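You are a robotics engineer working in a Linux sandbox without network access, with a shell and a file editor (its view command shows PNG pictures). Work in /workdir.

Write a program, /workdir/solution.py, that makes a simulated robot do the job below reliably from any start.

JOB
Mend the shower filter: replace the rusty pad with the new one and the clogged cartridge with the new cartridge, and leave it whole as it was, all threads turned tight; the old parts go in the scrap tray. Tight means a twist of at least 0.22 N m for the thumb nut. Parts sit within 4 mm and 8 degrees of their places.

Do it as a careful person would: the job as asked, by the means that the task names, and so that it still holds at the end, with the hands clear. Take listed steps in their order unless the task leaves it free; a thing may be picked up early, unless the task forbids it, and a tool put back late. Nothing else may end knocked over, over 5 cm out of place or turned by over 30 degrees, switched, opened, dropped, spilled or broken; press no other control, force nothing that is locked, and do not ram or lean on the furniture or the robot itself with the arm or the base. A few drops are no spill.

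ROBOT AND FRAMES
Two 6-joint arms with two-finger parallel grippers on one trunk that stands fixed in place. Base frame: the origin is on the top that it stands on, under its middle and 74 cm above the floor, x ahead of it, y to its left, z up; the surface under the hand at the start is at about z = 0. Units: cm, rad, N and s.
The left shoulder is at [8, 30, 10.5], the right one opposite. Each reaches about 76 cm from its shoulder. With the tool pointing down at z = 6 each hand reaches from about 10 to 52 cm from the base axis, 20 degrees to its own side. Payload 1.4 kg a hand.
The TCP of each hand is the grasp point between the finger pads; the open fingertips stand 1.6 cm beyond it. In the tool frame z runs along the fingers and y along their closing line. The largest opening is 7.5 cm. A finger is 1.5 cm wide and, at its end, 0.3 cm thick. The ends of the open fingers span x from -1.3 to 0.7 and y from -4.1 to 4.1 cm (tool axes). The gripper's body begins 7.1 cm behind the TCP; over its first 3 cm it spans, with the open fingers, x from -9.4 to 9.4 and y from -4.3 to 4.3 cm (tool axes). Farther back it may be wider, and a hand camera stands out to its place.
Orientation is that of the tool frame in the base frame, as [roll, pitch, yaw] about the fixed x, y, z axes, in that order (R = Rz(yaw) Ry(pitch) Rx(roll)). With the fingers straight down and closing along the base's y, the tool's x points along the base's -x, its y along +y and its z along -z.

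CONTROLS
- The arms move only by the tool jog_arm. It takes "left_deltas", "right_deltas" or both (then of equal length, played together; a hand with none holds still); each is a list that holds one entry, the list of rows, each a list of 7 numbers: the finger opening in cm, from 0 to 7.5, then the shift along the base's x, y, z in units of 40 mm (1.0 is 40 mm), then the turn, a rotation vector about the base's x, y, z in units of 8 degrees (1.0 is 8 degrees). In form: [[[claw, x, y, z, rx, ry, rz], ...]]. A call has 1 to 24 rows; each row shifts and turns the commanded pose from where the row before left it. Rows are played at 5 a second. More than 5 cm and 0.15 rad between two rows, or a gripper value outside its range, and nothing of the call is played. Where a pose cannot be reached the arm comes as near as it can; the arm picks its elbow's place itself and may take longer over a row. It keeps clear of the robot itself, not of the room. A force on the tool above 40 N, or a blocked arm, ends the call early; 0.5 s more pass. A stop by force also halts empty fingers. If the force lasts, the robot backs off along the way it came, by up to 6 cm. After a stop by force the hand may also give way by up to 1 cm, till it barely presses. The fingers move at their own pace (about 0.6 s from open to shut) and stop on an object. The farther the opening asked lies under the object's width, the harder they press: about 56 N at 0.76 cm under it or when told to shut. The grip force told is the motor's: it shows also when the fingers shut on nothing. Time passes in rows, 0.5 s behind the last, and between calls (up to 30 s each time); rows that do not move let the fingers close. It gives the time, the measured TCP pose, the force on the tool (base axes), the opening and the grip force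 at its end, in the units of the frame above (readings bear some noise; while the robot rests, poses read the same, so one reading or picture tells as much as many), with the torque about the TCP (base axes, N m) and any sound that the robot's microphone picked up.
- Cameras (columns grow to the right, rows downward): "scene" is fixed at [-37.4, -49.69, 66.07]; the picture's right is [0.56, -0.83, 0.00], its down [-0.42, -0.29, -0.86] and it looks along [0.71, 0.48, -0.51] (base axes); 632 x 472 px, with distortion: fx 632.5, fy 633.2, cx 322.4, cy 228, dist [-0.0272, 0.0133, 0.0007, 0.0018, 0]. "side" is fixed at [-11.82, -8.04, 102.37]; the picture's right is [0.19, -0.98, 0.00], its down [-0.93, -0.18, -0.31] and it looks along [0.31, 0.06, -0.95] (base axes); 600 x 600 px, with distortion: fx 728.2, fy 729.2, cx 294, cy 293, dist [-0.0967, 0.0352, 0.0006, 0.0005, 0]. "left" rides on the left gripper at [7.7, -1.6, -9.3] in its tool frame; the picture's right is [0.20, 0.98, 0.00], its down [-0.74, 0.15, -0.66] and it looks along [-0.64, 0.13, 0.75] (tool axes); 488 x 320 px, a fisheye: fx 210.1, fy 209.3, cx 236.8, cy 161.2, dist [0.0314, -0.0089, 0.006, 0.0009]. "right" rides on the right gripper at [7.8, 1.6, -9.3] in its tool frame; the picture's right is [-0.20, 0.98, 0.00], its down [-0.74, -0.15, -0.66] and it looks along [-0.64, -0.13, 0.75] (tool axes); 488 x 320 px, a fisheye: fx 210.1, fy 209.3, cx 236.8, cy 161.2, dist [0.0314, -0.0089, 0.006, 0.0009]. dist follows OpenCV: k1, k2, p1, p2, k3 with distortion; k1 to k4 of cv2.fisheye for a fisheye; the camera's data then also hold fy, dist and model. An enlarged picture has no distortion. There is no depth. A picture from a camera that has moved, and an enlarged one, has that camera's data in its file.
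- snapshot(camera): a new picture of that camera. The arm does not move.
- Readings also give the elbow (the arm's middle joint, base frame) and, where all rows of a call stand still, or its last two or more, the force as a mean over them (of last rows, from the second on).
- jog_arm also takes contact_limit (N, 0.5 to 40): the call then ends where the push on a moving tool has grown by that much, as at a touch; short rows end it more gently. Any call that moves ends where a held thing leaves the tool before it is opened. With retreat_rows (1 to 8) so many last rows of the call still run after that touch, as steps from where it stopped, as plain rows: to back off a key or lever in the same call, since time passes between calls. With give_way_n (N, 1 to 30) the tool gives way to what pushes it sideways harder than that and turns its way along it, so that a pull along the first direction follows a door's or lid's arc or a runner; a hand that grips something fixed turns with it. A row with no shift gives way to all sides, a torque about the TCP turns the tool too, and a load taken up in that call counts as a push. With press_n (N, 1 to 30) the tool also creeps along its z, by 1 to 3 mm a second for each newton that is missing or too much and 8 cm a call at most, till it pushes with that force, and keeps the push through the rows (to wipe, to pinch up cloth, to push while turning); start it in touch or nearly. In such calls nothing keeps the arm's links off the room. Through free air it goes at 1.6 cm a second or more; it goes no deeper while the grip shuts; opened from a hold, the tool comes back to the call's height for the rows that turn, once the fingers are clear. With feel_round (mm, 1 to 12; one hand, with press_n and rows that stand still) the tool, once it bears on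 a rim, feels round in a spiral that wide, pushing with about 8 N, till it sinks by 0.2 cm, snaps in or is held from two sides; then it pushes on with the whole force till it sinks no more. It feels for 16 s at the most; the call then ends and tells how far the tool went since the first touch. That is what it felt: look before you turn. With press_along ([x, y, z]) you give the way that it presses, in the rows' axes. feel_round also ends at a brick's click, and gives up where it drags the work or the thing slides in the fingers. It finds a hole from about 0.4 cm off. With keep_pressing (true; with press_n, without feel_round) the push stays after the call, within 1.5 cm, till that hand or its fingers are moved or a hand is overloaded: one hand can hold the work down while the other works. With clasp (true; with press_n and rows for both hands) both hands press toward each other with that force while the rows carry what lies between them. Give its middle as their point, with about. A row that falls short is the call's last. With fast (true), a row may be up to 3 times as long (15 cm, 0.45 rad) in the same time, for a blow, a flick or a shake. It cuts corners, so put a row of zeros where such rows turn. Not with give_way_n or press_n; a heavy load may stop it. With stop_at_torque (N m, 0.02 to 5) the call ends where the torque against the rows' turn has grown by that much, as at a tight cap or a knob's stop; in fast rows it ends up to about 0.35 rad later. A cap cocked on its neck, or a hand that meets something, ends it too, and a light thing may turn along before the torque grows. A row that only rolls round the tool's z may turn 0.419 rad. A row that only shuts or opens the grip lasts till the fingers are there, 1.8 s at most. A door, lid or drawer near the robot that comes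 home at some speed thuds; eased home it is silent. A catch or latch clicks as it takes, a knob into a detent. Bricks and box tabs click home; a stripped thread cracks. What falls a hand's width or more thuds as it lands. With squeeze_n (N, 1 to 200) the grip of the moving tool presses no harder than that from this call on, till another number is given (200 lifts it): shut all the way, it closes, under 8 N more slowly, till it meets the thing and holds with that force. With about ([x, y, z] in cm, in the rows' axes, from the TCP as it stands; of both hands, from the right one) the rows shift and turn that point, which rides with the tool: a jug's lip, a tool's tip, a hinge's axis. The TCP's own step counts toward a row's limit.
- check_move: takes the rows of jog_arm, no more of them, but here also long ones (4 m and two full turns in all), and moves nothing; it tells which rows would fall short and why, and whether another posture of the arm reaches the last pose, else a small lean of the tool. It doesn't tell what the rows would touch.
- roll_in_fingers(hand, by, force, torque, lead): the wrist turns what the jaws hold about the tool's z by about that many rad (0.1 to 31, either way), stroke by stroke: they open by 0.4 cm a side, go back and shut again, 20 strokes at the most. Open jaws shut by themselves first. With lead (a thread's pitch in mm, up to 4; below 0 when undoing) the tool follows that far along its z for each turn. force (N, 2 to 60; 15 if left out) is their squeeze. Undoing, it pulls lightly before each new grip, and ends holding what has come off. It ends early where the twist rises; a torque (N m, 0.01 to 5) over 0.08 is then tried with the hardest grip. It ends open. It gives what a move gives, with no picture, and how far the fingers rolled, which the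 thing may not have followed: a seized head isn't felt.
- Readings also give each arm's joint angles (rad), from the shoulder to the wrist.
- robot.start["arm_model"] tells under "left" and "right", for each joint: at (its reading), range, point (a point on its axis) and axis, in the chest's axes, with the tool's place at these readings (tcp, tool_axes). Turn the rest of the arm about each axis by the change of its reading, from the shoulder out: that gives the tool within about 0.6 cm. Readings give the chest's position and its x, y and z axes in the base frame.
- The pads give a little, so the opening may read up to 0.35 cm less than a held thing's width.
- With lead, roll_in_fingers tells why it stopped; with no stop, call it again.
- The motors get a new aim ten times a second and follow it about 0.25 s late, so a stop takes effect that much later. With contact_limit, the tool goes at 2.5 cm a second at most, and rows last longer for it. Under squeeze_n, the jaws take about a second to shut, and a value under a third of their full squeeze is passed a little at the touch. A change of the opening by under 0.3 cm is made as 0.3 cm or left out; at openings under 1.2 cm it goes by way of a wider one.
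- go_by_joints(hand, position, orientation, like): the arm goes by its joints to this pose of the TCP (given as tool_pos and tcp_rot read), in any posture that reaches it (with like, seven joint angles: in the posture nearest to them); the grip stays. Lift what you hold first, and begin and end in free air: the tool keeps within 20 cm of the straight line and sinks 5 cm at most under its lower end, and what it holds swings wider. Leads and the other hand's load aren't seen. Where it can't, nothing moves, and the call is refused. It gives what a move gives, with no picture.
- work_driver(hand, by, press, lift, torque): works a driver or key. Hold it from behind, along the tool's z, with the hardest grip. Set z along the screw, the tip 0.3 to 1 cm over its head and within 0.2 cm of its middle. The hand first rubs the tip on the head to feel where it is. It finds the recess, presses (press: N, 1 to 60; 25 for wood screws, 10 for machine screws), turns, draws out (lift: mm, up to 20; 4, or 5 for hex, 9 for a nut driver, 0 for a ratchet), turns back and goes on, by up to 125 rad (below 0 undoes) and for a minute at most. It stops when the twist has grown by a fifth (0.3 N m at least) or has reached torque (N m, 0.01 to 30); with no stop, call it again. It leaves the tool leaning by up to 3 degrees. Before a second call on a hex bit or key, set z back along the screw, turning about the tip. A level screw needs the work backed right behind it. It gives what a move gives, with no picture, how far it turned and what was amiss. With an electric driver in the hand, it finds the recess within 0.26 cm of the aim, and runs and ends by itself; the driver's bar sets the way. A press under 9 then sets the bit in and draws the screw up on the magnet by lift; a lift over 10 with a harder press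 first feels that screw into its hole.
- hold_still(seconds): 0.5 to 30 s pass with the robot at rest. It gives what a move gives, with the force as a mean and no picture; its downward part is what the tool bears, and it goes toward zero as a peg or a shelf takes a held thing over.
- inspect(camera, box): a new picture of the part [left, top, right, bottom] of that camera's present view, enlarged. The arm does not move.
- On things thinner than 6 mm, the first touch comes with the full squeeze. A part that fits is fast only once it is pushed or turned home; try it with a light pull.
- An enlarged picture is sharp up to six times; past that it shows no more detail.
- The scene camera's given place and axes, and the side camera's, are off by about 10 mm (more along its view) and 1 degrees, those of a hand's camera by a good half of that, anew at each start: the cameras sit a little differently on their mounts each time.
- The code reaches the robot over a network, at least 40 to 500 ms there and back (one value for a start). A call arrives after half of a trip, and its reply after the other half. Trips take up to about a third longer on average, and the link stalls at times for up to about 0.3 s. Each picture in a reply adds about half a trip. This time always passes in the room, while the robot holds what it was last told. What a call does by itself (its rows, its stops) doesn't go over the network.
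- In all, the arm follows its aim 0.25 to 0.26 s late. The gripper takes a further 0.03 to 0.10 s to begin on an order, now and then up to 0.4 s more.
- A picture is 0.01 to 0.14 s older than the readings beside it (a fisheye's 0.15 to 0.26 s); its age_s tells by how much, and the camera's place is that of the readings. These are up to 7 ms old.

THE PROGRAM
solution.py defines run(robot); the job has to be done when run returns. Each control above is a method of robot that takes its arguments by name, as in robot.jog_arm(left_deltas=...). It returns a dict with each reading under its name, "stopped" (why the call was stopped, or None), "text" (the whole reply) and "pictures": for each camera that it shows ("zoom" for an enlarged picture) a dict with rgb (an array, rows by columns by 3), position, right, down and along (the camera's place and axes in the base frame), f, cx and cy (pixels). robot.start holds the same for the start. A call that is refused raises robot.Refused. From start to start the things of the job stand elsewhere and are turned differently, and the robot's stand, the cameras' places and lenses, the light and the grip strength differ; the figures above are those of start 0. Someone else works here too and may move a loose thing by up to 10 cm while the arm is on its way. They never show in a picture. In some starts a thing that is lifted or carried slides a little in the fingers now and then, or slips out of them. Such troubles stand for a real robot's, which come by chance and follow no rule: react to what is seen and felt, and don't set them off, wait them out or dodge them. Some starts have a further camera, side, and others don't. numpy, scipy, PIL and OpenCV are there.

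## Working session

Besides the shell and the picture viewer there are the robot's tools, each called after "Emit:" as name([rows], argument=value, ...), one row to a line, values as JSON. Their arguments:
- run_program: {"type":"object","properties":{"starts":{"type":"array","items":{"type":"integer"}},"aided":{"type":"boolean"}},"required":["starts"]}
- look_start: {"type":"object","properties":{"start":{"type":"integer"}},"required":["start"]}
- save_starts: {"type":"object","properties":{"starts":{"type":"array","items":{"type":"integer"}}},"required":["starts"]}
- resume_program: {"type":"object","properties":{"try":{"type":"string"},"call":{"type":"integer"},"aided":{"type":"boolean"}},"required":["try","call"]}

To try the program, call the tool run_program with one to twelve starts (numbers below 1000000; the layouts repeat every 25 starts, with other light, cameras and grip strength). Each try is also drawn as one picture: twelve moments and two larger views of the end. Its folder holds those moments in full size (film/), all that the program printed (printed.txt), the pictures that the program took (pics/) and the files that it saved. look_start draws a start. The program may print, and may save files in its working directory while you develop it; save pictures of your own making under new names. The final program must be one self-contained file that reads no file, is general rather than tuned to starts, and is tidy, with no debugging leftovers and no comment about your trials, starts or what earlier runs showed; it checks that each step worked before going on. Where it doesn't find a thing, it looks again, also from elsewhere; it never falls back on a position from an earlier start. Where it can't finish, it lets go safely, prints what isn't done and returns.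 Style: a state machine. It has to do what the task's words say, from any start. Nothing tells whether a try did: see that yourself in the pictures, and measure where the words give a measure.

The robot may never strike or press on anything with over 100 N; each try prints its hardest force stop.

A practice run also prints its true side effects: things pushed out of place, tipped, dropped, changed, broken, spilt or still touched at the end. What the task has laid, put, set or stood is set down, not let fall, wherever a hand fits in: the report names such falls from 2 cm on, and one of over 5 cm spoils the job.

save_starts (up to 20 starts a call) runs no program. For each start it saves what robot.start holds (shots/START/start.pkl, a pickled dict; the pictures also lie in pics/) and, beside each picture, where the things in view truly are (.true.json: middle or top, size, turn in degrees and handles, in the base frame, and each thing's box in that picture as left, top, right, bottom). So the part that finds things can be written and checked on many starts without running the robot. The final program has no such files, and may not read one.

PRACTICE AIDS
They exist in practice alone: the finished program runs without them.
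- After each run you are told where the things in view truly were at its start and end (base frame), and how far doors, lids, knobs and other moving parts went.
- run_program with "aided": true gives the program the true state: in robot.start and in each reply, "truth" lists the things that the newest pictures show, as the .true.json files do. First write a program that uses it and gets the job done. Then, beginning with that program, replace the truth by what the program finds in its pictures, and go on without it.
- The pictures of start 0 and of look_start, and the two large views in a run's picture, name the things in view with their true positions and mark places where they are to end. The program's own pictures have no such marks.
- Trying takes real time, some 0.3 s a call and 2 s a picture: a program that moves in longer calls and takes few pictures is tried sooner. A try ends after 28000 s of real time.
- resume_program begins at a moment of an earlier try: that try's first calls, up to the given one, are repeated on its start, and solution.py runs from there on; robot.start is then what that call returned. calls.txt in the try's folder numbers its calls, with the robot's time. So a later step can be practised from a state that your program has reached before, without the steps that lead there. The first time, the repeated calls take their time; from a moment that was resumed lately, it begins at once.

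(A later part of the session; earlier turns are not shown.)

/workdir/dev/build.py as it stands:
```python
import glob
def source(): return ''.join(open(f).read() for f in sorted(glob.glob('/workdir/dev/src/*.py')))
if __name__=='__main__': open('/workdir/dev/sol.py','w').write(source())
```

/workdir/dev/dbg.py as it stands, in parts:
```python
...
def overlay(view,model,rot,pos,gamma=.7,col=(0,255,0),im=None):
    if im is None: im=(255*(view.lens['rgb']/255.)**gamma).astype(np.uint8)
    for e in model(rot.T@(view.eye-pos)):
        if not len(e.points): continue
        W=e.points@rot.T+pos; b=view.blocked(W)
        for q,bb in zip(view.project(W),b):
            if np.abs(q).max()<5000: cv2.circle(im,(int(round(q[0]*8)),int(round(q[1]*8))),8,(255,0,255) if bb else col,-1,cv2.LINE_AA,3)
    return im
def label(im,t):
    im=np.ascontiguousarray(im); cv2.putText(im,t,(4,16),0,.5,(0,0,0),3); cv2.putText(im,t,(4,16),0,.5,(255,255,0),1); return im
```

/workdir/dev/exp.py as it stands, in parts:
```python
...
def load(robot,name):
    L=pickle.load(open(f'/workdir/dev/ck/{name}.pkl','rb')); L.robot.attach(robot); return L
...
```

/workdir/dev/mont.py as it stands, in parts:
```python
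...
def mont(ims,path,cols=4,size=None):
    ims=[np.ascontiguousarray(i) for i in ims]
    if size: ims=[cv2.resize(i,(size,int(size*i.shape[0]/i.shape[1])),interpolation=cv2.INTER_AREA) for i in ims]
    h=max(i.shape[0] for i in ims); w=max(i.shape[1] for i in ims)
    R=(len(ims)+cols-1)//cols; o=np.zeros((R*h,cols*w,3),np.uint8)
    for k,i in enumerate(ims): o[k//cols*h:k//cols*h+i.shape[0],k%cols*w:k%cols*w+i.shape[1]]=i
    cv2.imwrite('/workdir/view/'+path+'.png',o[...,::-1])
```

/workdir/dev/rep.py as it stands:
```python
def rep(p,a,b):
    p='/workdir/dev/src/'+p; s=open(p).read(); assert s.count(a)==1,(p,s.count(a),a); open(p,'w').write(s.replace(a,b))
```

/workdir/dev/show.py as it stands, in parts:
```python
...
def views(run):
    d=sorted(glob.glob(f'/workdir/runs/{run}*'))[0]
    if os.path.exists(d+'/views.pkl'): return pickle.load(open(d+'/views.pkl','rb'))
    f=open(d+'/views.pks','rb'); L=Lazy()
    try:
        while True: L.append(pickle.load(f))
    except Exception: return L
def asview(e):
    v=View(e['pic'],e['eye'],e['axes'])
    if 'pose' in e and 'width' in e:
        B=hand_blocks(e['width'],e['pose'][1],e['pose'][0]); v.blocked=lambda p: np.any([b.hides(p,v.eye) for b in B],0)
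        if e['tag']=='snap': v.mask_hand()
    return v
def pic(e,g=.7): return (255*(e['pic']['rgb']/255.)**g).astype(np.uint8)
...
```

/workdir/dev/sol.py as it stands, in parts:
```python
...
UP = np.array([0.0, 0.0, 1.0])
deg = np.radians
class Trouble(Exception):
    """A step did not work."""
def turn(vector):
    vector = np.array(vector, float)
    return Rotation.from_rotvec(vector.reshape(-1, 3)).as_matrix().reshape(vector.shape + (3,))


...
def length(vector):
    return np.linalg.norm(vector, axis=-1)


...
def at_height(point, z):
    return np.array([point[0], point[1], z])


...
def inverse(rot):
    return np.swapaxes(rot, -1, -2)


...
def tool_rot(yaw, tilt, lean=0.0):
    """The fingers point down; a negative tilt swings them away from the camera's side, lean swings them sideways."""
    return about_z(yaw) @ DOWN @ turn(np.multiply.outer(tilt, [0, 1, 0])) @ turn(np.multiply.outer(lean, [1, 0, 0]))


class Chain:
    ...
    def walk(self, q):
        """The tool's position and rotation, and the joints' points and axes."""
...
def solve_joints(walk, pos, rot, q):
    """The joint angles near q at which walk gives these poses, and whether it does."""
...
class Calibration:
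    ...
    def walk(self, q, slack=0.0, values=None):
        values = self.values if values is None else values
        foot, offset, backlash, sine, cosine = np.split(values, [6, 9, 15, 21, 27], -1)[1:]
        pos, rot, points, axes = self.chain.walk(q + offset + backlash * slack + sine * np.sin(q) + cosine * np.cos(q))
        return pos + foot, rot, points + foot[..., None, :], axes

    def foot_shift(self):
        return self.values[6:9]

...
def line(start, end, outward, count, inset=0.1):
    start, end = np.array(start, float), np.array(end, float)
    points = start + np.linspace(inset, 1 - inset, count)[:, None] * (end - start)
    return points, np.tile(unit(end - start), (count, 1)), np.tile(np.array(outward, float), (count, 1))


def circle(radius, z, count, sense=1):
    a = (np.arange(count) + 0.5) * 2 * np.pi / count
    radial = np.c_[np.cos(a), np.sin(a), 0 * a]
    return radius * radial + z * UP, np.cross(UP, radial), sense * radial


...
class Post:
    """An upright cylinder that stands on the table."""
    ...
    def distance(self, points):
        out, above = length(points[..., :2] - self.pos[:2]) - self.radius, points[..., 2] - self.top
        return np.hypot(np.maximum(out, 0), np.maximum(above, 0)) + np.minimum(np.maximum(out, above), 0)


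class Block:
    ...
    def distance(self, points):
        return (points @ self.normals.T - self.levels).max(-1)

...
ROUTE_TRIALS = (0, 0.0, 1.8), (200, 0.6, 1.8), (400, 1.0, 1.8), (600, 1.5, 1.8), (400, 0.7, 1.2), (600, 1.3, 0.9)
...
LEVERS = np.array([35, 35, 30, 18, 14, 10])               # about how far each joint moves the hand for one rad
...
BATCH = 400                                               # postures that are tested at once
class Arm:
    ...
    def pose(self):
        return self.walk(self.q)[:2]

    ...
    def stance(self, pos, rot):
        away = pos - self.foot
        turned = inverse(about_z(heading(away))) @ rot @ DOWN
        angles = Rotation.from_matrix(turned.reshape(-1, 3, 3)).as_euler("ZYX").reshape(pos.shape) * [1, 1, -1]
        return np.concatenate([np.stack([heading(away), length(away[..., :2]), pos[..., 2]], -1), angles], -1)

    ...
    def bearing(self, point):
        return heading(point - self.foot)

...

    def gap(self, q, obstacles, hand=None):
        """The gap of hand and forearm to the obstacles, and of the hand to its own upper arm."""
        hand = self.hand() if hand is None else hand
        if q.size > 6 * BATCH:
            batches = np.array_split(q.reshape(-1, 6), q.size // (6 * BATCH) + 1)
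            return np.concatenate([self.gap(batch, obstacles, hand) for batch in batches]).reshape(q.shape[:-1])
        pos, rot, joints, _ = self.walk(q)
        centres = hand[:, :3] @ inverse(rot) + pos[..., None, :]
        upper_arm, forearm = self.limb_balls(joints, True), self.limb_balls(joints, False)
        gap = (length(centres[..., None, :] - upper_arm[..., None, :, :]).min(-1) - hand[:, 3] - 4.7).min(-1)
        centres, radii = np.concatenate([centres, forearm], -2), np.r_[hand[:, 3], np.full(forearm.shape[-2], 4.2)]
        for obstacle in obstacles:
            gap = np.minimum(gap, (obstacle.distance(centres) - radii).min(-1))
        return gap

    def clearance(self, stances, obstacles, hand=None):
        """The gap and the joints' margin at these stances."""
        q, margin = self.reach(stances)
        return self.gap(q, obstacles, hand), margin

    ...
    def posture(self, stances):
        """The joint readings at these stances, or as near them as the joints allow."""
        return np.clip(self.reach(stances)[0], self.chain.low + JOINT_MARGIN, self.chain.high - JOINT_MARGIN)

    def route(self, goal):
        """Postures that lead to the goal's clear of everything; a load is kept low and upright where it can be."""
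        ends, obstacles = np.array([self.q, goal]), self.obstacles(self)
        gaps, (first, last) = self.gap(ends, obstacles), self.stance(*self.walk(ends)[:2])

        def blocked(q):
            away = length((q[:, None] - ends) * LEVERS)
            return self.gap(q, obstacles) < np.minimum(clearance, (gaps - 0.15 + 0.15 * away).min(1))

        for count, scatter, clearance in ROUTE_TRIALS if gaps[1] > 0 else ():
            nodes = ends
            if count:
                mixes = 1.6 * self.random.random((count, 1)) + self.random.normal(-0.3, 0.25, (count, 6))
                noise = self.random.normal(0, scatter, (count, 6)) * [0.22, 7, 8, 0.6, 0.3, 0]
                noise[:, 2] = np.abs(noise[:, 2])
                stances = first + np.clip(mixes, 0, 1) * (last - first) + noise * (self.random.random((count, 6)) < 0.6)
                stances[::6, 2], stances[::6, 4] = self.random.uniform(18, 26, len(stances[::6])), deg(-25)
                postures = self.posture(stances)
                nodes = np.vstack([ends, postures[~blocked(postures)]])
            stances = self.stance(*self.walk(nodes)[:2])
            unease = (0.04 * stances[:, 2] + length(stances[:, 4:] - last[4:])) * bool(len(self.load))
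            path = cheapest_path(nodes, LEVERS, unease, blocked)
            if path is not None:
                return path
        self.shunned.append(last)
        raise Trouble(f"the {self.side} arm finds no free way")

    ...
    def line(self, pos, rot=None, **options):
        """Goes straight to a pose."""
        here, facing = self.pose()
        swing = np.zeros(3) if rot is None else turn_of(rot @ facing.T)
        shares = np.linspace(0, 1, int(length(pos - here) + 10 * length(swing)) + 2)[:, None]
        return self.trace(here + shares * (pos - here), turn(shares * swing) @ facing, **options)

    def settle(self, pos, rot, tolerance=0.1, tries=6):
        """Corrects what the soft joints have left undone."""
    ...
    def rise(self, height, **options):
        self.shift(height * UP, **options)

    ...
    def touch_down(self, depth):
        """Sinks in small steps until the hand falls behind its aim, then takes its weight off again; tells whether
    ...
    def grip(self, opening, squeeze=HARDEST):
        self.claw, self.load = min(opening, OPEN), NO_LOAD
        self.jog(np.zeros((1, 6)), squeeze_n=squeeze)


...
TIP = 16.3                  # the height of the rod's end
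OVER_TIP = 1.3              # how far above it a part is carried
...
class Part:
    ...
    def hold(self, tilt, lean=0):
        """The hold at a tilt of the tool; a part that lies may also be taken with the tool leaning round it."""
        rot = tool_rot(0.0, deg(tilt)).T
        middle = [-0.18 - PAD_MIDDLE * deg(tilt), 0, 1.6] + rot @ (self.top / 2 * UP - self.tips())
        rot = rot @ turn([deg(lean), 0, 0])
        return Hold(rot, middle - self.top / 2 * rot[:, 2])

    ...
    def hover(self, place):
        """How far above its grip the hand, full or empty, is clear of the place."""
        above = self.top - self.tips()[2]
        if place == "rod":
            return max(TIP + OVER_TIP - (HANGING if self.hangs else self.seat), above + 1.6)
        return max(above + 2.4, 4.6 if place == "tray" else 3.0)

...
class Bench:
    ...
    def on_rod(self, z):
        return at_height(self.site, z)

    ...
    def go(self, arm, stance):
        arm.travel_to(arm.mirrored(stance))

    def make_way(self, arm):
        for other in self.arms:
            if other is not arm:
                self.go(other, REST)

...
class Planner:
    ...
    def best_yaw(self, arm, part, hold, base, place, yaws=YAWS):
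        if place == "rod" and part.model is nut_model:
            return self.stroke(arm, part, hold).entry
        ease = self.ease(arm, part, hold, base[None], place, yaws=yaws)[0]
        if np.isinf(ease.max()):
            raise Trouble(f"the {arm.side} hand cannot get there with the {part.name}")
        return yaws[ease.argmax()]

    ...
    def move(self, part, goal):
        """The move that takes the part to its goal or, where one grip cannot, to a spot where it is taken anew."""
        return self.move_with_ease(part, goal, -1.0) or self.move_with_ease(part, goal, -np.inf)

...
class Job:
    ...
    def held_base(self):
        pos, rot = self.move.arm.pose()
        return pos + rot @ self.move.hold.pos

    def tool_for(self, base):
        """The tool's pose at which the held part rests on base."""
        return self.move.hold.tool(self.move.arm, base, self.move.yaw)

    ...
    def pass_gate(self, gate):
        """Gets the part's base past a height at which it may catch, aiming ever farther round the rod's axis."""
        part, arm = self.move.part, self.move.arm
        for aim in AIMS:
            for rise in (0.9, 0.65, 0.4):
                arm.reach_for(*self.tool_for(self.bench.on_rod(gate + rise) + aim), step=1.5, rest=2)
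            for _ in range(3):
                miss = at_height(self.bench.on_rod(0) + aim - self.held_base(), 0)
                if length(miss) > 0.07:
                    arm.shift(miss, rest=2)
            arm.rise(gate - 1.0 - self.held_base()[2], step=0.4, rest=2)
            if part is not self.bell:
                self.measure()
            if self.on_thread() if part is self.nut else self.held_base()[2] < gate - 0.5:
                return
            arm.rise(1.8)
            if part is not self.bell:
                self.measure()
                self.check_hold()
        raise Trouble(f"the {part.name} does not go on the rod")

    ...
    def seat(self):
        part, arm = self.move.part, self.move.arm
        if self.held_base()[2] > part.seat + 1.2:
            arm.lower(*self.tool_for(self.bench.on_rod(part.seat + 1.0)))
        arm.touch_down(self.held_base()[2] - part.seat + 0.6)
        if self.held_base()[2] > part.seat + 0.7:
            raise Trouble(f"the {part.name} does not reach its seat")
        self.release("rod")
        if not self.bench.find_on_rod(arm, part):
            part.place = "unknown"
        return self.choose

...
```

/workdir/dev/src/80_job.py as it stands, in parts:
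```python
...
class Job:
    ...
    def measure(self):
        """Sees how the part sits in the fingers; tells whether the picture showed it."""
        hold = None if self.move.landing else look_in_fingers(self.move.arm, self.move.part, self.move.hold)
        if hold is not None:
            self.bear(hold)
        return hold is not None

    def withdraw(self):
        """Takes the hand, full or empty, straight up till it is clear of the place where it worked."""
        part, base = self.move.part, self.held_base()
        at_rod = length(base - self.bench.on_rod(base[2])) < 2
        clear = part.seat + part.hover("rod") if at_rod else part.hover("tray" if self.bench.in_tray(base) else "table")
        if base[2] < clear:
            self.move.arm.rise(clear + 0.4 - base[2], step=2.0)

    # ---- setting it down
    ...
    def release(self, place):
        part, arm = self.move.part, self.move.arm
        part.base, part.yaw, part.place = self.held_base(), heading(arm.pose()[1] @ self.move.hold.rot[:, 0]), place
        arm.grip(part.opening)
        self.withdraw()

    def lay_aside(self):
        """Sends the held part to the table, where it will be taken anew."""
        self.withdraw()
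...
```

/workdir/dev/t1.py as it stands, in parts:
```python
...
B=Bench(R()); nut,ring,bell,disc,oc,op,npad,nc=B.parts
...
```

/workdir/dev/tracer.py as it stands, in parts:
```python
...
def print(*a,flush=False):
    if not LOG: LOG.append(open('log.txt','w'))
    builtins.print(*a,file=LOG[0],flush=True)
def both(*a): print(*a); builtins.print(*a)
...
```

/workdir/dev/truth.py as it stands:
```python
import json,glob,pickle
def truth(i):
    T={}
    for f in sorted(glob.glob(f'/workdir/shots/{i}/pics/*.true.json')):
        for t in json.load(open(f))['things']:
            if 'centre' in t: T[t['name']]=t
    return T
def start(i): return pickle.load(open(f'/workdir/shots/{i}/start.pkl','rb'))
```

```bash
cd /workdir/dev; ./lg 046_start229 'take new pad' 75 'snap|rusty|NONE|look . (thumb|sealing|spreader|filter|new cart)'
```

```text
[591 t993] take new pad left table>rod [27.75 9.77 4. ] tilt 20 
 look l new pad v177 1.00/64 at [27.28 -1.29 0.54] moved [0.19 -0.2 0.38] | true [28.2 -0.9 1. ] tilt 0 err [-0.92 -0.39 0.54]
 look l new pad v178 1.00/64 at [27.28 -1.29 0.53] moved [0. 0.01 -0.01] | true [28.2 -0.9 1. ] tilt 0 err [-0.92 -0.39 0.53]
[600 t1005] lift
[601 t1008] thread
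 hand l new pad v179 0.91/57 shift [-0.06 -0.06 -0.15] turn [1.13 0.14] w 3.16 | true [33.4 9.3 18.3] tilt 2 err [-0.86 -0.12 -0.03]
 sink -1.35 did [0.08 -0.04 -1.19] base-rod [0.05 -0.05 15.46] F [0.44 -0.22 0.64]
 hand l new pad v180 0.98/57 shift [-0.03 0.02 0.02] turn [0.76 0.81] w 3.22 | true [28.5 10. 16.3] tilt 2 err [-0.72 -0.29 0.17]
[610 t1024] seat
!! 611 seat: something holds the left hand back
[611 t1026] recover
[611 t1026] lay_aside
 hand l new pad v181 0.98/57 shift [0.06 0.02 0.04] turn [0.76 -0.71] w 3.23 | true [28.4 10. 17.2] tilt 2 err [-0.62 -0.38 0.1 ]
[613 t1027] set_down
 hand l new pad v182 0.93/57 shift [-0.03 0.02 0.02] turn [0.72 0.69] w 3.23 | true [29.7 -6.1 4.4] tilt 2 err [-0.78 -0.47 0.52]
 lowered, off [0.12 -0.32 0.13] F [0.5 1.7 0.3] w 3.23
 touch True base [28.91 -6.9 0.72] F [-1.1 1.7 -0.7] w 3.23
 look l new pad v183 0.98/64 at [28.88 -6.98 1.07] moved [-0.03 -0.08 0.35] | true [29.6 -6.3 1. ] tilt 0 err [-0.72 -0.68 1.07]
[629 t1049] take new pad left table>rod [27.75 9.77 4. ] tilt 20 
 look l new pad v184 1.00/64 at [28.8 -6.7 0.68] moved [-0.07 0.28 -0.39] | true [29.6 -6.3 1. ] tilt 0 err [-0.8 -0.4 0.68]
!! 634 take: something holds the left hand back
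[634 t1053] recover
[636 t1055] review
 look r new pad v208 1.00/64 at [28.88 -6.6 0.21] moved [-0.22 -0.2 0.21] | true [29.6 -6.3 1. ] tilt 0 err [-0.72 -0.3 0.21]
[667 t1103] take new pad right table>rod [27.75 9.77 4. ] tilt 26 
!! 671 take: the new pad is not where it was
[671 t1110] recover
[672 t1112] review
 look r new pad v213 1.00/53 at [27.76 -12.68 0.15] moved [-0.07 -0.53 0.15] | true [28.9 -12.3 1. ] tilt 0 err [-1.14 -0.38 0.15]
[703 t1160] take new pad right table>rod [27.75 9.77 4. ] tilt 26 
 look r new pad v238 1.00/64 at [27.85 -12.79 0.16] moved [0.09 -0.11 0.01] | true [28.9 -12.3 1. ] tilt 0 err [-1.05 -0.49 0.16]
 look r new pad v239 1.00/64 at [27.83 -12.82 0.06] moved [-0.03 -0.03 -0.1 ] | true [28.9 -12.3 1. ] tilt 0 err [-1.07 -0.52 0.06]
[715 t1177] lift
[716 t1179] thread
 hand r new pad v240 1.00/58 shift [-0.05 0.02 -0.06] turn [-0.28 0.16] w 3.72 | true [24.4 7.7 19.1] tilt 1 err [-0.69 -0.34 -0.01]
 sink -1.01 did [0.01 -0.05 -0.92] base-rod [0.03 -0.08 15.39] F [0.4 0.25 0.14]
 hand r new pad v241 0.97/58 shift [0.02 -0.01 -0.02] turn [-0.13 -0.38] w 3.56 | true [28.5 9.9 15.4] tilt 1 err [-0.71 -0.21 0.97]
[725 t1193] seat
 lowered, off [-0.13 -0.09 0.01] F [-0.8 -1. 1. ] w 3.28
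 touch True base [27.47 9.81 4.9 ] F [-0.6 -1.1 3.1] w 3.3
!! 734 seat: the new pad does not reach its seat
[734 t1202] recover
[734 t1202] lay_aside
!! 735 lay_aside: the right hand has lost its load
[735 t1206] recover
[737 t1208] review
 look l new pad v242 0.78/64 at [27.52 9.7 4.15] moved [-0.23 -0.08 0.15] | true [28.5 10. 5. ] tilt 0 err [-0.98 -0.3 0.15]
[763 t1264] take new cartridge right table>rod [27.75 9.77 6. ] tilt -35 
[773 t1276] lift
[775 t1279] thread
 hand r new cartridge v257 0.77/90 shift [0.02 0.01 -0.03] turn [-0.38 -0.16] w 4.35 | true [24.3 12.4 20.3] tilt 1 err [-0.41 -0.37 0.15]
 sink -1.67 did [0. -0.02 -1.87] base-rod [0.06 -0. 15.1 ] F [0.58 0.78 -0.18]
 hand r new cartridge v258 0.77/90 shift [0. 0. -0.] turn [0.06 0.01] w 4.35 | true [28.4 10. 18. ] tilt 1 err [-0.59 -0.23 0.1 ]
[786 t1295] seat
 lowered, off [-0.01 -0.04 -0.14] F [0.4 1.9 -0.2] w 4.35
 touch True base [27.69 9.73 6.55] F [-1. 0.1 -0.2] w 4.35
[796 t1306] take spreader disc right table>rod [27.75 9.77 12. ] tilt -25 
[805 t1316] lift
[806 t1317] thread
 hand r spreader disc v262 0.83/64 shift [-0.03 0.06 -0.01] turn [0.26 -0.2 ] w 4.4 | true [24.2 12.7 18.4] tilt 1 err [-0.74 -0.33 0.15]
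 sink -1.36 did [-0.02 -0.04 -1.28] base-rod [-0.03 -0.05 15.38] F [0.68 1.64 0.4 ]
 hand r spreader disc v263 0.78/64 shift [-0.03 0.01 0.02] turn [0.08 0.27] w 4.4 | true [28.4 10. 15.9] tilt 0 err [-0.7 -0.3 0.1]
[815 t1328] seat
 lowered, off [-0.04 -0.05 -0.1 ] F [1.2 0.9 0.5] w 4.4
 touch True base [27.67 9.65 12.13] F [-0.9 -0.3 -0.7] w 4.38
[823 t1336] take filter bell right table>rod [27.75 9.77 4. ] tilt -38 
[833 t1348] lift
[835 t1352] thread
 hand r filter bell v267 0.90/61 shift [0.05 -0.08 -0.02] turn [-0.88 -1.52] w 5.75 | true [24. 12.5 22.9] tilt 2 err [-0.59 -0.38 0.14]
 sink -1.43 did [-0. 0. -1.4] base-rod [0.01 -0.06 12.22] F [0.37 1.13 -0.54]
 sink -1.36 did [0.03 0.07 -0.49] base-rod [0.06 0.1 6.37] F [-0.9 -1.91 4.46]
 sink -1.13 did [0.03 0.08 -0.13] base-rod [0.06 0.13 6.49] F [-1.11 -2.58 5.33]
 sink -1.45 did [0.02 0.05 -0.42] base-rod [0.19 0.23 6.54] F [-1.37 -1.66 3.33]
 sink -1.19 did [-0. 0.04 -0.2 ] base-rod [0. 0.32 6.5 ] F [-0.56 -2.27 4.46]
 sink -1.07 did [0.17 0.08 -0.22] base-rod [0.04 0.14 6.36] F [-0.19 -1.25 3.04]
```

```bash
cd /workdir/dev; ./lg 046_start229 '^.835 ' 60 'snap|rusty|NONE|lift' | tail -53; grep -E 'sight' ../runs/046_start229/log.txt | sed -E 's/ +/ /g' | cut -c1-90 | tail -22
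```

```text
 sink -1.07 did [0.17 0.08 -0.22] base-rod [0.04 0.14 6.36] F [-0.19 -1.25 3.04]
 sink -1.39 did [0.13 0.01 -1.27] base-rod [0.02 -0.19 5.62] F [-0.14 0.29 -0.53]
[876 t1411] seat
 lowered, off [0.02 -0.12 0.23] F [-1.2 -0.6 -0.4] w 5.75
 touch True base [27.82 9.76 5.14] F [-2.5 -1.3 -0.4] w 5.75
!! 881 seat: the filter bell does not reach its seat
[881 t1415] recover
[881 t1415] lay_aside
 hand r filter bell v268 0.80/61 shift [0.08 0. -0.03] turn [-0.29 -0.14] w 5.75 | true [28.7 10.1 22.3] tilt 1 err [-0.78 -0.28 -0.05]
[883 t1418] set_down
 lowered, off [-0.22 -0.18 -0.05] F [0.1 1.3 -0.3] w 5.74
 touch True base [29.24 -10.55 -0.62] F [1.5 0.1 -2.1] w 5.74
[910 t1443] find
 look r filter bell p90 v276 0.94/85 at [30.75 -10.35 -0.17] moved [-0.28 0.21 -0.17] yaw -135 | true [31.6 -9.9 2.9] tilt 90 err [-0.85 -0.45 -0.17]
[915 t1446] take filter bell right table>table [25.5 -10.5 0. ] tilt -47 pitch -90>0 tilt2 43
 look r filter bell p-90 v278 0.73/85 at [30.53 -10.36 -0.36] moved [-0.28 -0.06 -0.19] yaw 45 | true [31.6 -9.9 2.9] tilt 90 err [-1.07 -0.46 -0.36]
 look r filter bell p-90 v279 0.89/61 at [30.01 -10.68 -0.17] moved [-0.54 -0.35 0.18] yaw 45 | true [31.6 -9.9 2.9] tilt 90 err [-1.59 -0.78 -0.17]
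[927 t1464] set_down
 lowered, off [0.13 0.06 -0.08] F [-0.3 0.4 -0.3] w 5.73
 touch True base [25.65 -10.25 0.4 ] F [-0.3 -1.1 -2.1] w 5.73
[950 t1488] find
 look r filter bell v281 0.76/83 at [25.79 -10.04 0.23] moved [0.29 -0.09 0.23] | true [27. -9.6 5.1] tilt 0 err [-1.21 -0.44 0.23]
[953 t1492] take filter bell right table>rod [27.75 9.77 4. ] tilt -38 
 look r filter bell v283 0.88/84 at [26.1 -9.88 -0.2 ] moved [0.24 0.12 -0.43] | true [27. -9.6 5.1] tilt 0 err [-0.9 -0.28 -0.2 ]
 look r filter bell v284 0.86/84 at [25.97 -10.02 -0.19] moved [-0.14 -0.14 0.01] | true [27. -9.6 5.1] tilt 0 err [-1.03 -0.42 -0.19]
[965 t1508] thread
 hand r filter bell v285 0.90/61 shift [0. 0.01 -0.03] turn [-0.39 -1.33] w 5.71 | true [23.8 12.7 22.6] tilt 1 err [-0.55 -0.39 0.14]
 sink -1.50 did [0.05 -0.01 -1.46] base-rod [-0.01 -0. 12.24] F [0.7 1.4 -0.01]
 sink -1.61 did [-0. -0.02 -0.84] base-rod [0.05 0.1 6.28] F [-1.29 -2.01 4.65]
 sink -1.40 did [0.04 0.09 -0.58] base-rod [0.07 0.13 6.33] F [-1.88 -2.72 5.37]
 sink -1.12 did [-0.04 0.02 -0.17] base-rod [0.17 0.23 6.46] F [-1.38 -2.09 4.13]
 sink -1.22 did [0.03 0.02 -0.23] base-rod [-0.02 0.32 6.5 ] F [-1.16 -3.33 5.85]
 sink -1.14 did [-0.02 -0.08 -1.15] base-rod [-0.15 -0.08 5.49] F [0.73 1.15 -0.48]
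[1001 t1559] seat
 lowered, off [-0.14 -0.04 -0.12] F [1. 1.8 -0.6] w 5.71
 touch True base [27.61 9.78 4.07] F [-0.8 -2.7 -1.7] w 5.71
[1010 t1567] find
 look l filter bell v287 0.84/87 at [27.64 9.7 3.97] moved [-0.11 -0.08 -0.03] | true [28.4 10. 9.1] tilt 0 err [-0.76 -0.3 -0.03]
[1014 t1578] take sealing ring right table>rod [27.75 9.77 14.2 ] tilt -25 
 look r sealing ring v288 0.89/71 at [14.86 10.48 0.25] moved [-0.01 0.26 0.07] | true [15.8 10.6 0.5] tilt 0 err [-0.94 -0.12 0.2 ]
 look r sealing ring v289 0.88/72 at [14.93 10.4 0.23] moved [0.06 -0.08 -0.03] | true [15.8 10.6 0.5] tilt 0 err [-0.87 -0.2 0.18]
[1028 t1600] thread
 hand r sealing ring v290 0.80/61 shift [0.12 0.05 -0.07] turn [0.19 -0.13] w 2.52 | true [24.8 12. 18.4] tilt 1 err [-0.64 -0.28 0.02]
 sink -1.35 did [0.01 0.02 -1.25] base-rod [0.01 -0.02 15.41] F [0.97 1.68 1.11]
 hand r sealing ring v291 0.80/61 shift [-0.01 0. 0. ] turn [0.21 -0.35] w 2.52 | true [28.4 10. 15.9] tilt 1 err [-0.65 -0.26 -0.04]
[1036 t1611] seat
 lowered, off [-0.03 -0.08 0.28] F [-0.4 -1. 0.2] w 2.52
 touch False base [27.77 9.82 14.17] F [0.8 1.3 2.2] w 2.52
 look r sealing ring v292 0.86/72 at [27.67 9.73 14.22] moved [-0.08 -0.04 0.02] | true [28.5 10. 14.7] tilt 0 err [-0.83 -0.27 -0.03]
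[1045 t1618] take thumb nut right table>rod [27.75 9.77 15.1 ] tilt -35 
 look r thumb nut v293 0.82/72 at [22.2 -28.24 0.06] moved [-0.09 0.06 -0.16] | true [23.5 -27.8 0.9] tilt 0 err [-1.3 -0.44 0.06]
 look r thumb nut v294 0.86/72 at [22.24 -28.24 0.04] moved [0.03 -0.01 -0.02] | true [23.5 -27.8 0.9] tilt 0 err [-1.26 -0.44 0.04]
[1055 t1632] thread
 sight l (-70,16,22,26,-27) v4 0.89/133 True tip off mm [ 5.14 -6.58 3.53] [0.91 0.8 1. ]
 sight l (-43,17,21,-29,-26) v5 0.89/132 True tip off mm [ 0.99 3.57 -1.86] [1. 0.73 1. ]
 sight l (-17,16,20,-31,-29) v6 0.78/82 True tip off mm [-2.01 1.18 -2.26] [0.68 0.86 1. ]
 sight r (38,20,25,-1,-23) v7 0.91/134 True tip off mm [-4.27 14.35 21.69] [0.98 0.8 1. ]
 sight r (67,19,21,-41,-26) v8 0.99/67 True tip off mm [-1.34 0.85 1.9 ] [0.98 1. 1. ]
 sight r (19,20,22,24,-28) v9 0.81/139 True tip off mm [ 1.91 -2.43 1.98] [0.98 0.54 1. ]
 sight l (-53,24,24,16,-23) v29 0.93/125 True tip off mm [-0.21 1.01 -0.85] [1. 0.84 1. ]
 sight l (-21,31,18,-60,-24) v30 0.83/107 True tip off mm [ 1.43 1.06 -1.3 ] [0.83 0.69 1.
 sight l (-31,26,21,-18,-12) v31 0.97/101 True tip off mm [0.26 0.21 1.64] [1. 0.91 1. ]
 sight l (1,18,18,-41,-35) v32 0.86/126 True tip off mm [ 0.71 -0.4 -1.43] [0.93 0.78 0.85
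 sight l (-42,29,22,-31,-25) v33 0.97/108 True tip off mm [-0.04 -0.37 0.78] [1. 0.95 1. ]
 sight l (-43,29,22,30,-24) v34 1.00/100 True tip off mm [-0.14 -0.16 0.95] [1. 1. 1.]
 sight l (-43,29,22,0,-25) v35 0.99/107 True tip off mm [-0.85 0.85 -0.07] [1. 0.98 1. ]
 sight l (-43,29,21,-127,31) v36 0.98/87 True tip off mm [ 1.2 -3.47 2.04] [1. 0.96 nan]
 sight l (-43,29,21,125,31) v37 0.98/82 True tip off mm [ 1.39 -0.57 1.24] [1. 0.95 nan]
 sight r (66,35,20,47,-15) v38 0.88/111 True tip off mm [5.26 0.75 3. ] [1. 0.67 1. ]
 sight r (31,39,18,48,-28) v39 0.89/123 True tip off mm [-0.77 2.74 -6.47] [0.98 0.75 0.94
 sight r (53,36,19,43,-33) v40 0.92/137 True tip off mm [ 0.06 -0.42 1.29] [1. 0.8 1. ]
 sight r (70,20,23,23,-36) v41 0.90/104 True tip off mm [ 0.27 -0.6 0.75] [0.98 0.67 1. ]
 sight r (62,45,22,-0,-25) v42 0.96/111 True tip off mm [ 0.82 -0.83 2.24] [0.97 0.95 1. ]
 sight r (61,45,21,-120,31) v43 0.98/85 True tip off mm [-1.01 -1.48 -0. ] [1. 0.95 nan]
 sight r (62,45,21,118,31) v44 1.00/77 True tip off mm [ 2.28 -1.11 3.05] [ 1. 1. nan]
```

```bash
cd /workdir/dev; ./lg 046_start229 '^.883 ' 9; cat > g11.py <<'EOF'
from t1 import *
import sys
run=sys.argv[1]; V=views(run); ims=[]
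P={p.name:p for p in B.parts}
for i in eval(sys.argv[2]):
    e=V[i]
    if e['tag'][:3] in('at ','in '):
        p=replace(P[e['name']],pitch=e.get('pitch',0),place='hand' if e['tag'][0]=='i' else 'table'); im=overlay(asview(e),p.edges,e['rot'],e['pos'])
    else: im=pic(e)
    ims.append(label(im,str(i)))
mont(ims,'a',int(sys.argv[3]),int(sys.argv[4]))
EOF
python3 g11.py 046_start229 "[268,269,270,271]" 4 330
```

```text
[883 t1418] set_down
 hand r filter bell v269 0.50/58 NONE w 5.74 | true [30.7 -9. 13. ] tilt 53 err [-1.83 -1.24 -0.78]
 lowered, off [-0.22 -0.18 -0.05] F [0.1 1.3 -0.3] w 5.74
 touch True base [29.24 -10.55 -0.62] F [1.5 0.1 -2.1] w 5.74
 look r filter bell v270 0.38/86 NONE | true [31.6 -9.9 2.9] tilt 90 err [-1.73 -1.25 1.49]
[910 t1443] find
 snap r (42,29,16,-1,-0) v271
 look r filter bell v272 0.29/86 NONE | true [31.6 -9.9 2.9] tilt 90 err [-2.99 -2.36 2.11]
 look r filter bell p180 v273 0.23/83 NONE | true [31.6 -9.9 2.9] tilt 90 err [-2.13 -1.74 2.31]
```

View /workdir/view/a.png

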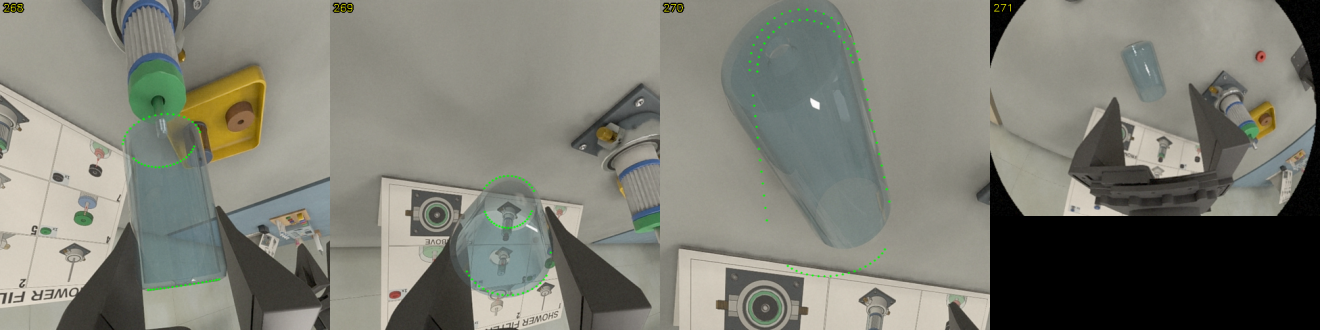

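```bash
cd /workdir/dev; cat g5.py; cat > g12.py <<'EOF'
import tracer; from tracer import *
import builtins; print=builtins.print
L=pickle.load(open('/workdir/runs/046_start229/calls.pkl','rb'))
J,_=pickle.load(open('/workdir/runs/046_start229/ck_0883_set_down.pkl','rb')); a=J.move.arm
for n,name,k,r in L:
    if n==884:
        p,R=a.read_pos.copy(),a.read_rot; q=a.q
        for row in k['right_deltas'][0][:9]:
            p=p+4*np.array(row[1:4]); R=turn(np.array(row[4:])*deg(8))@R; q=solve_joints(a.chain.walk,p,R,q)[0]; pos,rot=a.walk(q)[:2]
            b=pos+rot@J.move.hold.pos-J.bench.on_rod(0); print('off %.1f z %.1f'%(length(b[:2]),b[2]))
EOF
python3 g12.py; grep -v TEXT ../runs/037_*/log.txt | cut -c1-220 | sed -E 's/ +/ /g' | head -40
```

```text
from tracer import *
from builtins import print
_c=sol.cheapest_path
def cp(n,*a):
    t=time.time(); r=_c(n,*a); print(' ',len(n),None if r is None else len(r),'%.1fs'%(time.time()-t),end=';'); return r
sol.cheapest_path=cp
for f in ('039_start211/ck_0205_set_down','039_start210/ck_0666_set_down','039_start210/ck_0723_set_down'):
    J,_=pickle.load(open('/workdir/runs/%s.pkl'%f,'rb')); m=J.move; a=m.arm
    s=a.stance(*J.tool_for(m.target+m.part.hover(m.goal)*UP)); g=a.posture(s); O=J.bench.obstacles(a)
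    print([(i,type(o).__name__,a.gap(np.array([a.q,g]),[o]).round(1).tolist()) for i,o in enumerate(O) if a.gap(np.array([a.q,g]),[o]).min()<3.3])
    for k in range(3):
        try: p=a.route(g); print(a.stance(*a.walk(p[1:-1])[:2]).round(1).tolist())
        except Trouble as e: print(e)
off 1.2 z 17.1
off 2.9 z 16.4
off 5.0 z 15.5
off 7.0 z 14.5
off 9.0 z 13.5
off 11.0 z 12.3
off 11.9 z 10.6
off 12.7 z 8.7
off 13.8 z 7.3
h 4 gap 1.1073817052470805 self 1.1073817052470805 margin 0.216363648515429 [ 0.88 -0.04 2.25 1.28 1.5 0.1 ]
h 3 gap 0.7072289628051927 self 0.7072289628051927 margin 0.2605360376961714 [ 0.88 -0.03 2.27 1.24 1.5 0.1 ]
h 2 gap 0.4228545716951366 self 0.4228545716951366 margin 0.30532472258323406 [ 0.88 -0.01 2.3 1.2 1.5 0.1 ]
h 1 gap 0.27076624353321677 self 0.27076624353321677 margin 0.3507298918567414 [0.88 0.01 2.33 1.15 1.5 0.1 ]
h 0 gap 0.25945294213790326 self 0.25945294213790326 margin 0.3967377991822194 [0.88 0.04 2.35 1.1 1.5 0.1 ]
20 -14.999999999999998 every row is in reach
4.5 off [-0.09 0.01 0.18] F [ 0.17 -0.34 0.71] T [0.01 0.01 0.03] None
4.0 off [-0.02 0.03 -0.02] F [-0.45 0.15 0.86] T [ 0. -0.04 -0.01] None
3.5 off [-0.03 -0.03 0.05] F [-0.16 0.34 0.86] T [-0.01 0.02 -0.01] None
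3.0 off [-0.06 -0.13 0.16] F [-0.7 -0.13 0.81] T [-0.04 0.01 0.01] None
2.5 off [-0.06 -0.09 0.61] F [-0.86 -0.58 1.93] T [-0.03 0.05 -0.01] None
h 4 gap 1.327401718503933 self 1.9625185918129207 margin 0.35665445740423984 [ 0.93 -0.63 2.49 1.14 1.66 0.68]
h 3 gap 1.3273695680121247 self 2.1100147847476514 margin 0.3988428161042392 [ 0.93 -0.63 2.53 1.1 1.66 0.68]
h 2 gap 0.9431955609741405 self 2.0009367536298335 margin 0.44260706914487824 [ 0.93 -0.62 2.57 1.06 1.66 0.68]
h 1 gap 0.9431807457344814 self 1.8868479833677014 margin 0.4129643514752379 [ 0.93 -0.61 2.61 1.01 1.66 0.68]
h 0 gap 0.9431752970764073 self 1.9003542290130078 margin 0.37666385645678435 [ 0.93 -0.6 2.64 0.97 1.66 0.68]
-10 -45.0 right hand would fall short: row 3, 4, 5 (row 3: the arm would meet the robot's body; short by 0.5 cm and 0.0 rad; another posture of the arm reaches the last pose)
4.5 off [-0.15 -0.09 -0. ] F [0.33 0.7 0.35] T [-0.04 -0.01 -0.01] None
4.0 off [-0.06 -0.03 0.01] F [-0.46 -0.13 0.3 ] T [0.04 0. 0. ] None
3.5 off [ 0.01 -0. 0.02] F [-0.62 0.5 0.52] T [0. 0.02 0. ] None
3.0 off [-0.02 -0.02 -0.05] F [0.34 0.46 0.73] T [-0.04 0. 0.03] None
2.5 off [ 0.1 0.01 -0. ] F [0.24 0.12 0.57] T [-0.02 0.04 0. ] None
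2.0 off [-0.05 0.02 0.01] F [0.29 0.31 0.72] T [ 0.01 -0.01 -0.02] None
1.5 off [-0.01 -0.03 -0.06] F [0.06 0.41 0.75] T [ 0.04 0.02 -0.04] None
1.0 off [0.1 0.12 0.13] F [-0.38 0.01 0.5 ] T [-0.01 0. -0.01] None
0.5 off [ 0.03 -0.03 -0.07] F [-0.17 0.6 0.7 ] T [-0.03 0.02 0. ] None
0.0 off [-0.05 -0.08 -0.08] F [-0.01 0.08 0.81] T [ 0.03 -0.02 -0.03] None
 look l filter bell v0 0.87/84 at [39.87 17.46 -0.24] moved [ 0.02 -0.06 0.07] | true [41.8 16.4 5.1] tilt 0 err [-1.93 1.06 -0.24]
 look l filter bell v1 0.91/86 at [39.84 17.48 -0.3 ] moved [-0.04 0.01 -0.06] | true [41.8 16.4 5.1] tilt 0 err [-1.96 1.08 -0.3 ]
shot filter bell beside0 | true [28.9 -2.7 20.6] tilt 1 err [-0.7 0.28 -0.31]
shot filter bell beside1 | true [18.4 -7.2 19.6] tilt 1 err [-0.41 -0.05 -0.06]
shot filter bell beside2 | true [20.9 -0.1 20.2] tilt 1 err [-0.73 -0.01 -0.14]
shot filter bell beside3 | true [25.6 -9.9 19.9] tilt 1 err [-0.49 0.11 -0.17]
shot filter bell beside4 | true [23.6 -4.8 22.6] tilt 1 err [-0.68 -0.1 -0.15]
shot filter bell table | true [41.4 16.7 12.5] tilt 0 err [-1.75 0.9 -0.22]
 lowered, off [-0.06 0.14 0.16] F [-0.2 0. 0.1] w 5.74
 touch True base [40.15 17.61 -0.26] F [ 0.9 0.5 -0.8] w 5.74
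 look l filter bell v8 0.90/84 at [40.2 17.74 -0.17] moved [0.04 0.13 0.09] | true [42. 16.6 5.1] tilt 0 err [-1.8 1.14 -0.17]
 look l filter bell v9 0.86/86 at [40.12 17.58 -0.22] moved [-0.08 -0.16 -0.05] | true [42. 16.6 5.1] tilt 0 err [-1.88 0.98 -0.22]
 look l filter bell v10 0.90/86 at [40.02 17.65 -0.23] moved [-0.11 0.07 -0.01] | true [42. 16.6 5.1] tilt 0 err [-1.98 1.05 -0.23]
```

```bash
cd /workdir/dev; cat > /tmp/p6.py <<'EOF'
import sys; sys.path.insert(0,'/workdir/dev')
from rep import rep
rep('60_arm.py','''    def gap(self, q, obstacles, hand=None):
        """The gap of hand and forearm to the obstacles, and of the hand to its own upper arm."""
        hand = self.hand() if hand is None else hand
        if q.size > 6 * BATCH:
            batches = np.array_split(q.reshape(-1, 6), q.size // (6 * BATCH) + 1)
            return np.concatenate([self.gap(batch, obstacles, hand) for batch in batches]).reshape(q.shape[:-1])
''','''    def gaps(self, q, obstacles, hand=None):
        """The gap of each ball of hand and forearm to the obstacles; for the hand, its own upper arm is one."""
        hand = self.hand() if hand is None else hand
        if q.size > 6 * BATCH:
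            batches = np.array_split(q.reshape(-1, 6), q.size // (6 * BATCH) + 1)
            return np.vstack([self.gaps(batch, obstacles, hand) for batch in batches]).reshape(*q.shape[:-1], -1)
''')
rep('60_arm.py','''        gap = (length(centres[..., None, :] - upper_arm[..., None, :, :]).min(-1) - hand[:, 3] - 4.7).min(-1)
        centres, radii = np.concatenate([centres, forearm], -2), np.r_[hand[:, 3], np.full(forearm.shape[-2], 4.2)]
        for obstacle in obstacles:
            gap = np.minimum(gap, (obstacle.distance(centres) - radii).min(-1))
        return gap
''','''        own = length(centres[..., None, :] - upper_arm[..., None, :, :]).min(-1) - 4.7
        centres, radii = np.concatenate([centres, forearm], -2), np.r_[hand[:, 3], np.full(forearm.shape[-2], 4.2)]
        distances = np.min([obstacle.distance(centres) for obstacle in obstacles], 0)
        distances[..., :len(hand)] = np.minimum(distances[..., :len(hand)], own)
        return distances - radii
''')
rep('60_arm.py','return self.gap(q, obstacles, hand), margin','return self.gaps(q, obstacles, hand).min(-1), margin')
rep('60_arm.py','''        gaps, (first, last) = self.gap(ends, obstacles), self.stance(*self.walk(ends)[:2])

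        def blocked(q):
            away = length((q[:, None] - ends) * LEVERS)
            return self.gap(q, obstacles) < np.minimum(clearance, (gaps - 0.15 + 0.15 * away).min(1))

        for count, scatter, clearance in ROUTE_TRIALS if gaps[1] > 0 else ():
''','''        gaps, (first, last) = self.gaps(ends, obstacles), self.stance(*self.walk(ends)[:2])
        gaps = np.minimum(gaps, np.maximum(gaps.min(1, keepdims=True), OVER_TIP))

        def blocked(q):
            away = length((q[:, None] - ends) * LEVERS)[..., None]
            return (self.gaps(q, obstacles) < np.minimum(clearance, (gaps - 0.15 + 0.15 * away).min(1))).any(1)

        for count, scatter, clearance in ROUTE_TRIALS if gaps[1].min() > 0 else ():
''')
rep('60_arm.py','np.maximum(gaps.min(1, keepdims=True), OVER_TIP)','np.maximum(gaps.min(1, keepdims=True), 1.3)')
rep('80_job.py','''        arm.touch_down(self.held_base()[2] - part.seat + 0.6)
        if self.held_base()[2] > part.seat + 0.7:
            raise Trouble(f"the {part.name} does not reach its seat")
''','''        for _ in range(3):
            arm.touch_down(self.held_base()[2] - part.seat + 0.6)
            if self.held_base()[2] < part.seat + 0.6:
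                break
        if self.held_base()[2] > part.seat + min(0.7 + part.slip, 1.8):
            raise Trouble(f"the {part.name} does not reach its seat")
''')
EOF
python3 /tmp/p6.py; python3 build.py; grep -n "\.gap(" sol.py
cat > g12.py <<'EOF'
import tracer; from tracer import *
import builtins; print=builtins.print
import glob
for f in ['/workdir/runs/046_start229/ck_0883_set_down.pkl']+sorted(glob.glob('/workdir/runs/04[26]_*/ck_*_set_down.pkl')):
    J,_=pickle.load(open(f,'rb')); m=J.move; a=m.arm
    if length(J.held_base()[:2]-J.bench.site[:2])>2 or m.part.height<1.9: continue
    m.yaw=J.planner.best_yaw(a,m.part,m.hold,m.target,m.goal); t=time.time()
    try: c=a.route(a.posture(a.stance(*J.tool_for(m.target+m.part.hover(m.goal)*UP))))
    except Trouble as e: print(f,e); continue
    q=np.vstack([np.linspace(x,y,200) for x,y in zip(c,c[1:])]); pos,rot=a.walk(q)[:2]
    disc=np.vstack([circle(r,0,24)[0] for r in np.linspace(0,m.part.radius,6)])@m.hold.rot.T+m.hold.pos
    d=Post(J.bench.site,.4,TIP).distance(disc@inverse(rot)+pos[:,None]).min(1)
    print('%s %.1f>%.1f n%d %.0fs;'%(m.part.name[-4:],d[0],d.min(),len(c),time.time()-t),end=' ')
EOF
python3 g12.py
cat >> e1.py <<'EOF'
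def plate(J,P):
    B=J.bench; arm,other=B.arms; B.make_way(arm); foot=other.foot+at_height(other.calibration.foot_shift(),0); both('foot',foot)
    arm.grip(0)
    for k,(x,y) in enumerate(((0,13),(0,9.5),(0,8.3),(0,7),(2.8,8.3),(4.6,8.3))):
        p=foot+[x,y,0]; rot=tool_rot(arm.bearing(p),deg(-42)); tip=rot@[-.1,0,1.6]
        (arm.travel if k==0 else arm.line)(p+9*UP-tip,rot); arm.settle(p+7.5*UP-tip,rot,.15,2)
        t=False
        start=arm.pose()[0][2]
        for s in np.arange(.4,8,.4):
            arm.line(at_height(p-tip,start-s),rot,rest=0)
            if arm.pose()[0][2]-(start-s)>.55 or length((arm.pose()[0]-p+tip)[:2])>.6: t=True; break
        both((x,y),t,'tip',arm.pose()[0]+tip-foot,'F',arm.force); arm.line(p+9*UP-tip,rot)
EOF
cat > ../solution.py <<'EOF'
import sys; sys.path.insert(0,'/workdir/dev')
import e1
def run(robot): e1.go(robot,'/workdir/runs/039_start209/ck_0256_take.pkl',e1.plate)
EOF
```

```text
bell 0.8>0.8 n6 0s; bell 1.6>1.3 n7 0s; bell 1.6>1.6 n5 0s; idge 1.5>1.5 n5 0s; bell 1.5>1.3 n5 0s; bell 1.6>1.6 n4 0s; idge 1.5>1.5 n4 0s;  pad 1.7>1.7 n4 0s; bell 1.4>1.4 n4 0s; idge 1.6>1.6 n6 0s; bell 1.4>1.4 n8 0s; idge 1.5>1.4 n4 0s; bell 1.3>1.3 n6 0s; idge 1.9>1.9 n4 0s;  pad 1.9>1.9 n5 0s; bell 1.7>1.4 n6 0s; idge 1.7>1.6 n5 0s; bell 1.4>1.4 n5 0s; idge 1.5>1.5 n6 0s; bell 1.5>1.1 n3 0s; bell 1.7>1.7 n6 0s; bell 1.7>1.7 n5 0s; idge 1.4>1.4 n5 0s;  pad 1.6>1.6 n5 0s; bell 1.7>1.4 n6 0s; idge 1.4>1.0 n4 0s;  pad 1.6>1.6 n6 0s; bell 2.1>2.0 n5 0s; idge 1.4>1.4 n6 0s;  pad 1.4>1.4 n5 0s; bell 1.5>1.5 n5 0s; bell 1.7>1.7 n5 0s; idge 1.7>1.7 n5 0s;  pad 1.8>1.8 n5 0s; bell 1.9>1.9 n4 0s; bell 1.9>1.9 n4 0s; idge 1.8>1.8 n4 0s;  pad 1.5>1.5 n5 0s;  pad -0.0>-0.0 n7 2s; bell 0.8>0.8 n6 0s; bell 1.5>1.5 n4 0s; idge 1.7>1.5 n5 0s; bell 1.5>1.5 n5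 0s; idge 1.6>1.3 n3 0s;  pad 1.6>1.6 n5 0s; bell 1.5>1.3 n5 0s; idge 1.4>1.4 n3 0s;  pad 1.4>1.4 n6 0s; 
```

Emit:
resume_program(try="039_start209", call=256, aided=true)

```text
start 209: the program ran to its end; ended at 471 s after 2 calls; force stops 0; side effects: none; picture: runs/047_start209/film.png
truly, at the start (base frame, cm): new pad middle [35.1, -27.5, 1.0], turned 91.0 degrees; new cartridge middle [24.1, -13.2, 3.0], turned -97.0 degrees; spreader disc middle [23.5, 5.0, 12.6], turned -90.0 degrees; filter bell middle [23.5, 5.0, 9.1], turned -90.0 degrees; sealing ring middle [23.5, 5.0, 14.6], turned -90.0 degrees; thumb nut middle [23.5, 5.0, 16.0], turned -90.0 degrees; rusty pad middle [23.5, 5.0, 5.0], turned -90.0 degrees; clogged cartridge middle [23.5, 5.0, 9.0], turned -90.0 degrees; scrap tray top [30.3, 38.8, 0.4], turned -81.0 degrees; scrap tray middle [30.3, 38.8, 1.5], turned -81.0 degrees; leaflet middle [49.1, 1.3, 13.3], turned -84.0 degrees
truly, at the end (base frame, cm): new pad middle [35.1, -27.5, 1.0], turned 91.0 degrees; new cartridge middle [24.1, -13.2, 3.0], turned -97.0 degrees; spreader disc middle [23.5, 5.0, 12.6], turned -90.0 degrees; filter bell middle [26.0, -42.0, 5.1], turned 142.0 degrees; sealing ring middle [33.6, -7.3, 0.5], turned -70.0 degrees; thumb nut middle [23.5, 21.3, 0.9], turned 1.0 degrees; rusty pad middle [23.5, 5.0, 5.0], turned -90.0 degrees; clogged cartridge middle [23.5, 5.0, 9.0], turned -90.0 degrees; scrap tray top [30.3, 38.8, 0.4], turned -81.0 degrees; scrap tray middle [30.3, 38.8, 1.5], turned -81.0 degrees
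foot [  6.18 -30.04   0.  ]
Traceback (most recent call last):
  File "/workdir/dev/e1.py", line 8, in go
    try: fn(J,P)
         ~~^^^^^
  File "/workdir/dev/e1.py", line 86, in plate
    (arm.travel if k==0 else arm.line)(p+9*UP-tip,rot); arm.settle(p+7.5*UP-tip,rot,.15,2)
    ~~~~~~~~~~~~~~~~~~~~~~~~~~~~~~~~~~^^^^^^^^^^^^^^^^
  File "/workdir/dev/sol.py", line 1025, in travel
    self.travel_to(self.stance(pos, rot), 0.0)
    ~~~~~~~~~~~~~~^^^^^^^^^^^^^^^^^^^^^^^^^^^^
  File "/workdir/dev/sol.py", line 1030, in travel_to
    corners = self.route(goal)
  File "/workdir/dev/sol.py", line 929, in route
    raise Trouble(f"the {self.side} arm finds no free way")
sol.Trouble: the left arm finds no free way
```

```bash
cd /workdir/dev; cat > /tmp/p7.py <<'EOF'
import sys; sys.path.insert(0,'/workdir/dev')
from rep import rep
rep('80_job.py','''        if base[2] < clear:
            self.move.arm.rise(clear + 0.4 - base[2], step=2.0)
''','''        for _ in range(3):
            if self.held_base()[2] < clear - 0.1:
                self.move.arm.rise(clear + 0.4 - self.held_base()[2], step=2.0)
''')
rep('80_job.py','''        self.withdraw()
        self.measure()
        self.planner.redirect''','''        self.withdraw()
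        if self.measure():
            self.withdraw()
        self.planner.redirect''')
EOF
python3 /tmp/p7.py; python3 build.py; sed -i 's/rot=tool_rot(arm.bearing(p),deg(-42))/rot=tool_rot(arm.bearing(p),deg(33))/; s/p+9\*UP-tip/p+7*UP-tip/g; s/p+7.5\*UP-tip/p+6*UP-tip/; s/(0,13),(0,9.5)/(0,15),(0,9.5)/' e1.py
```

```text
(no output)
```

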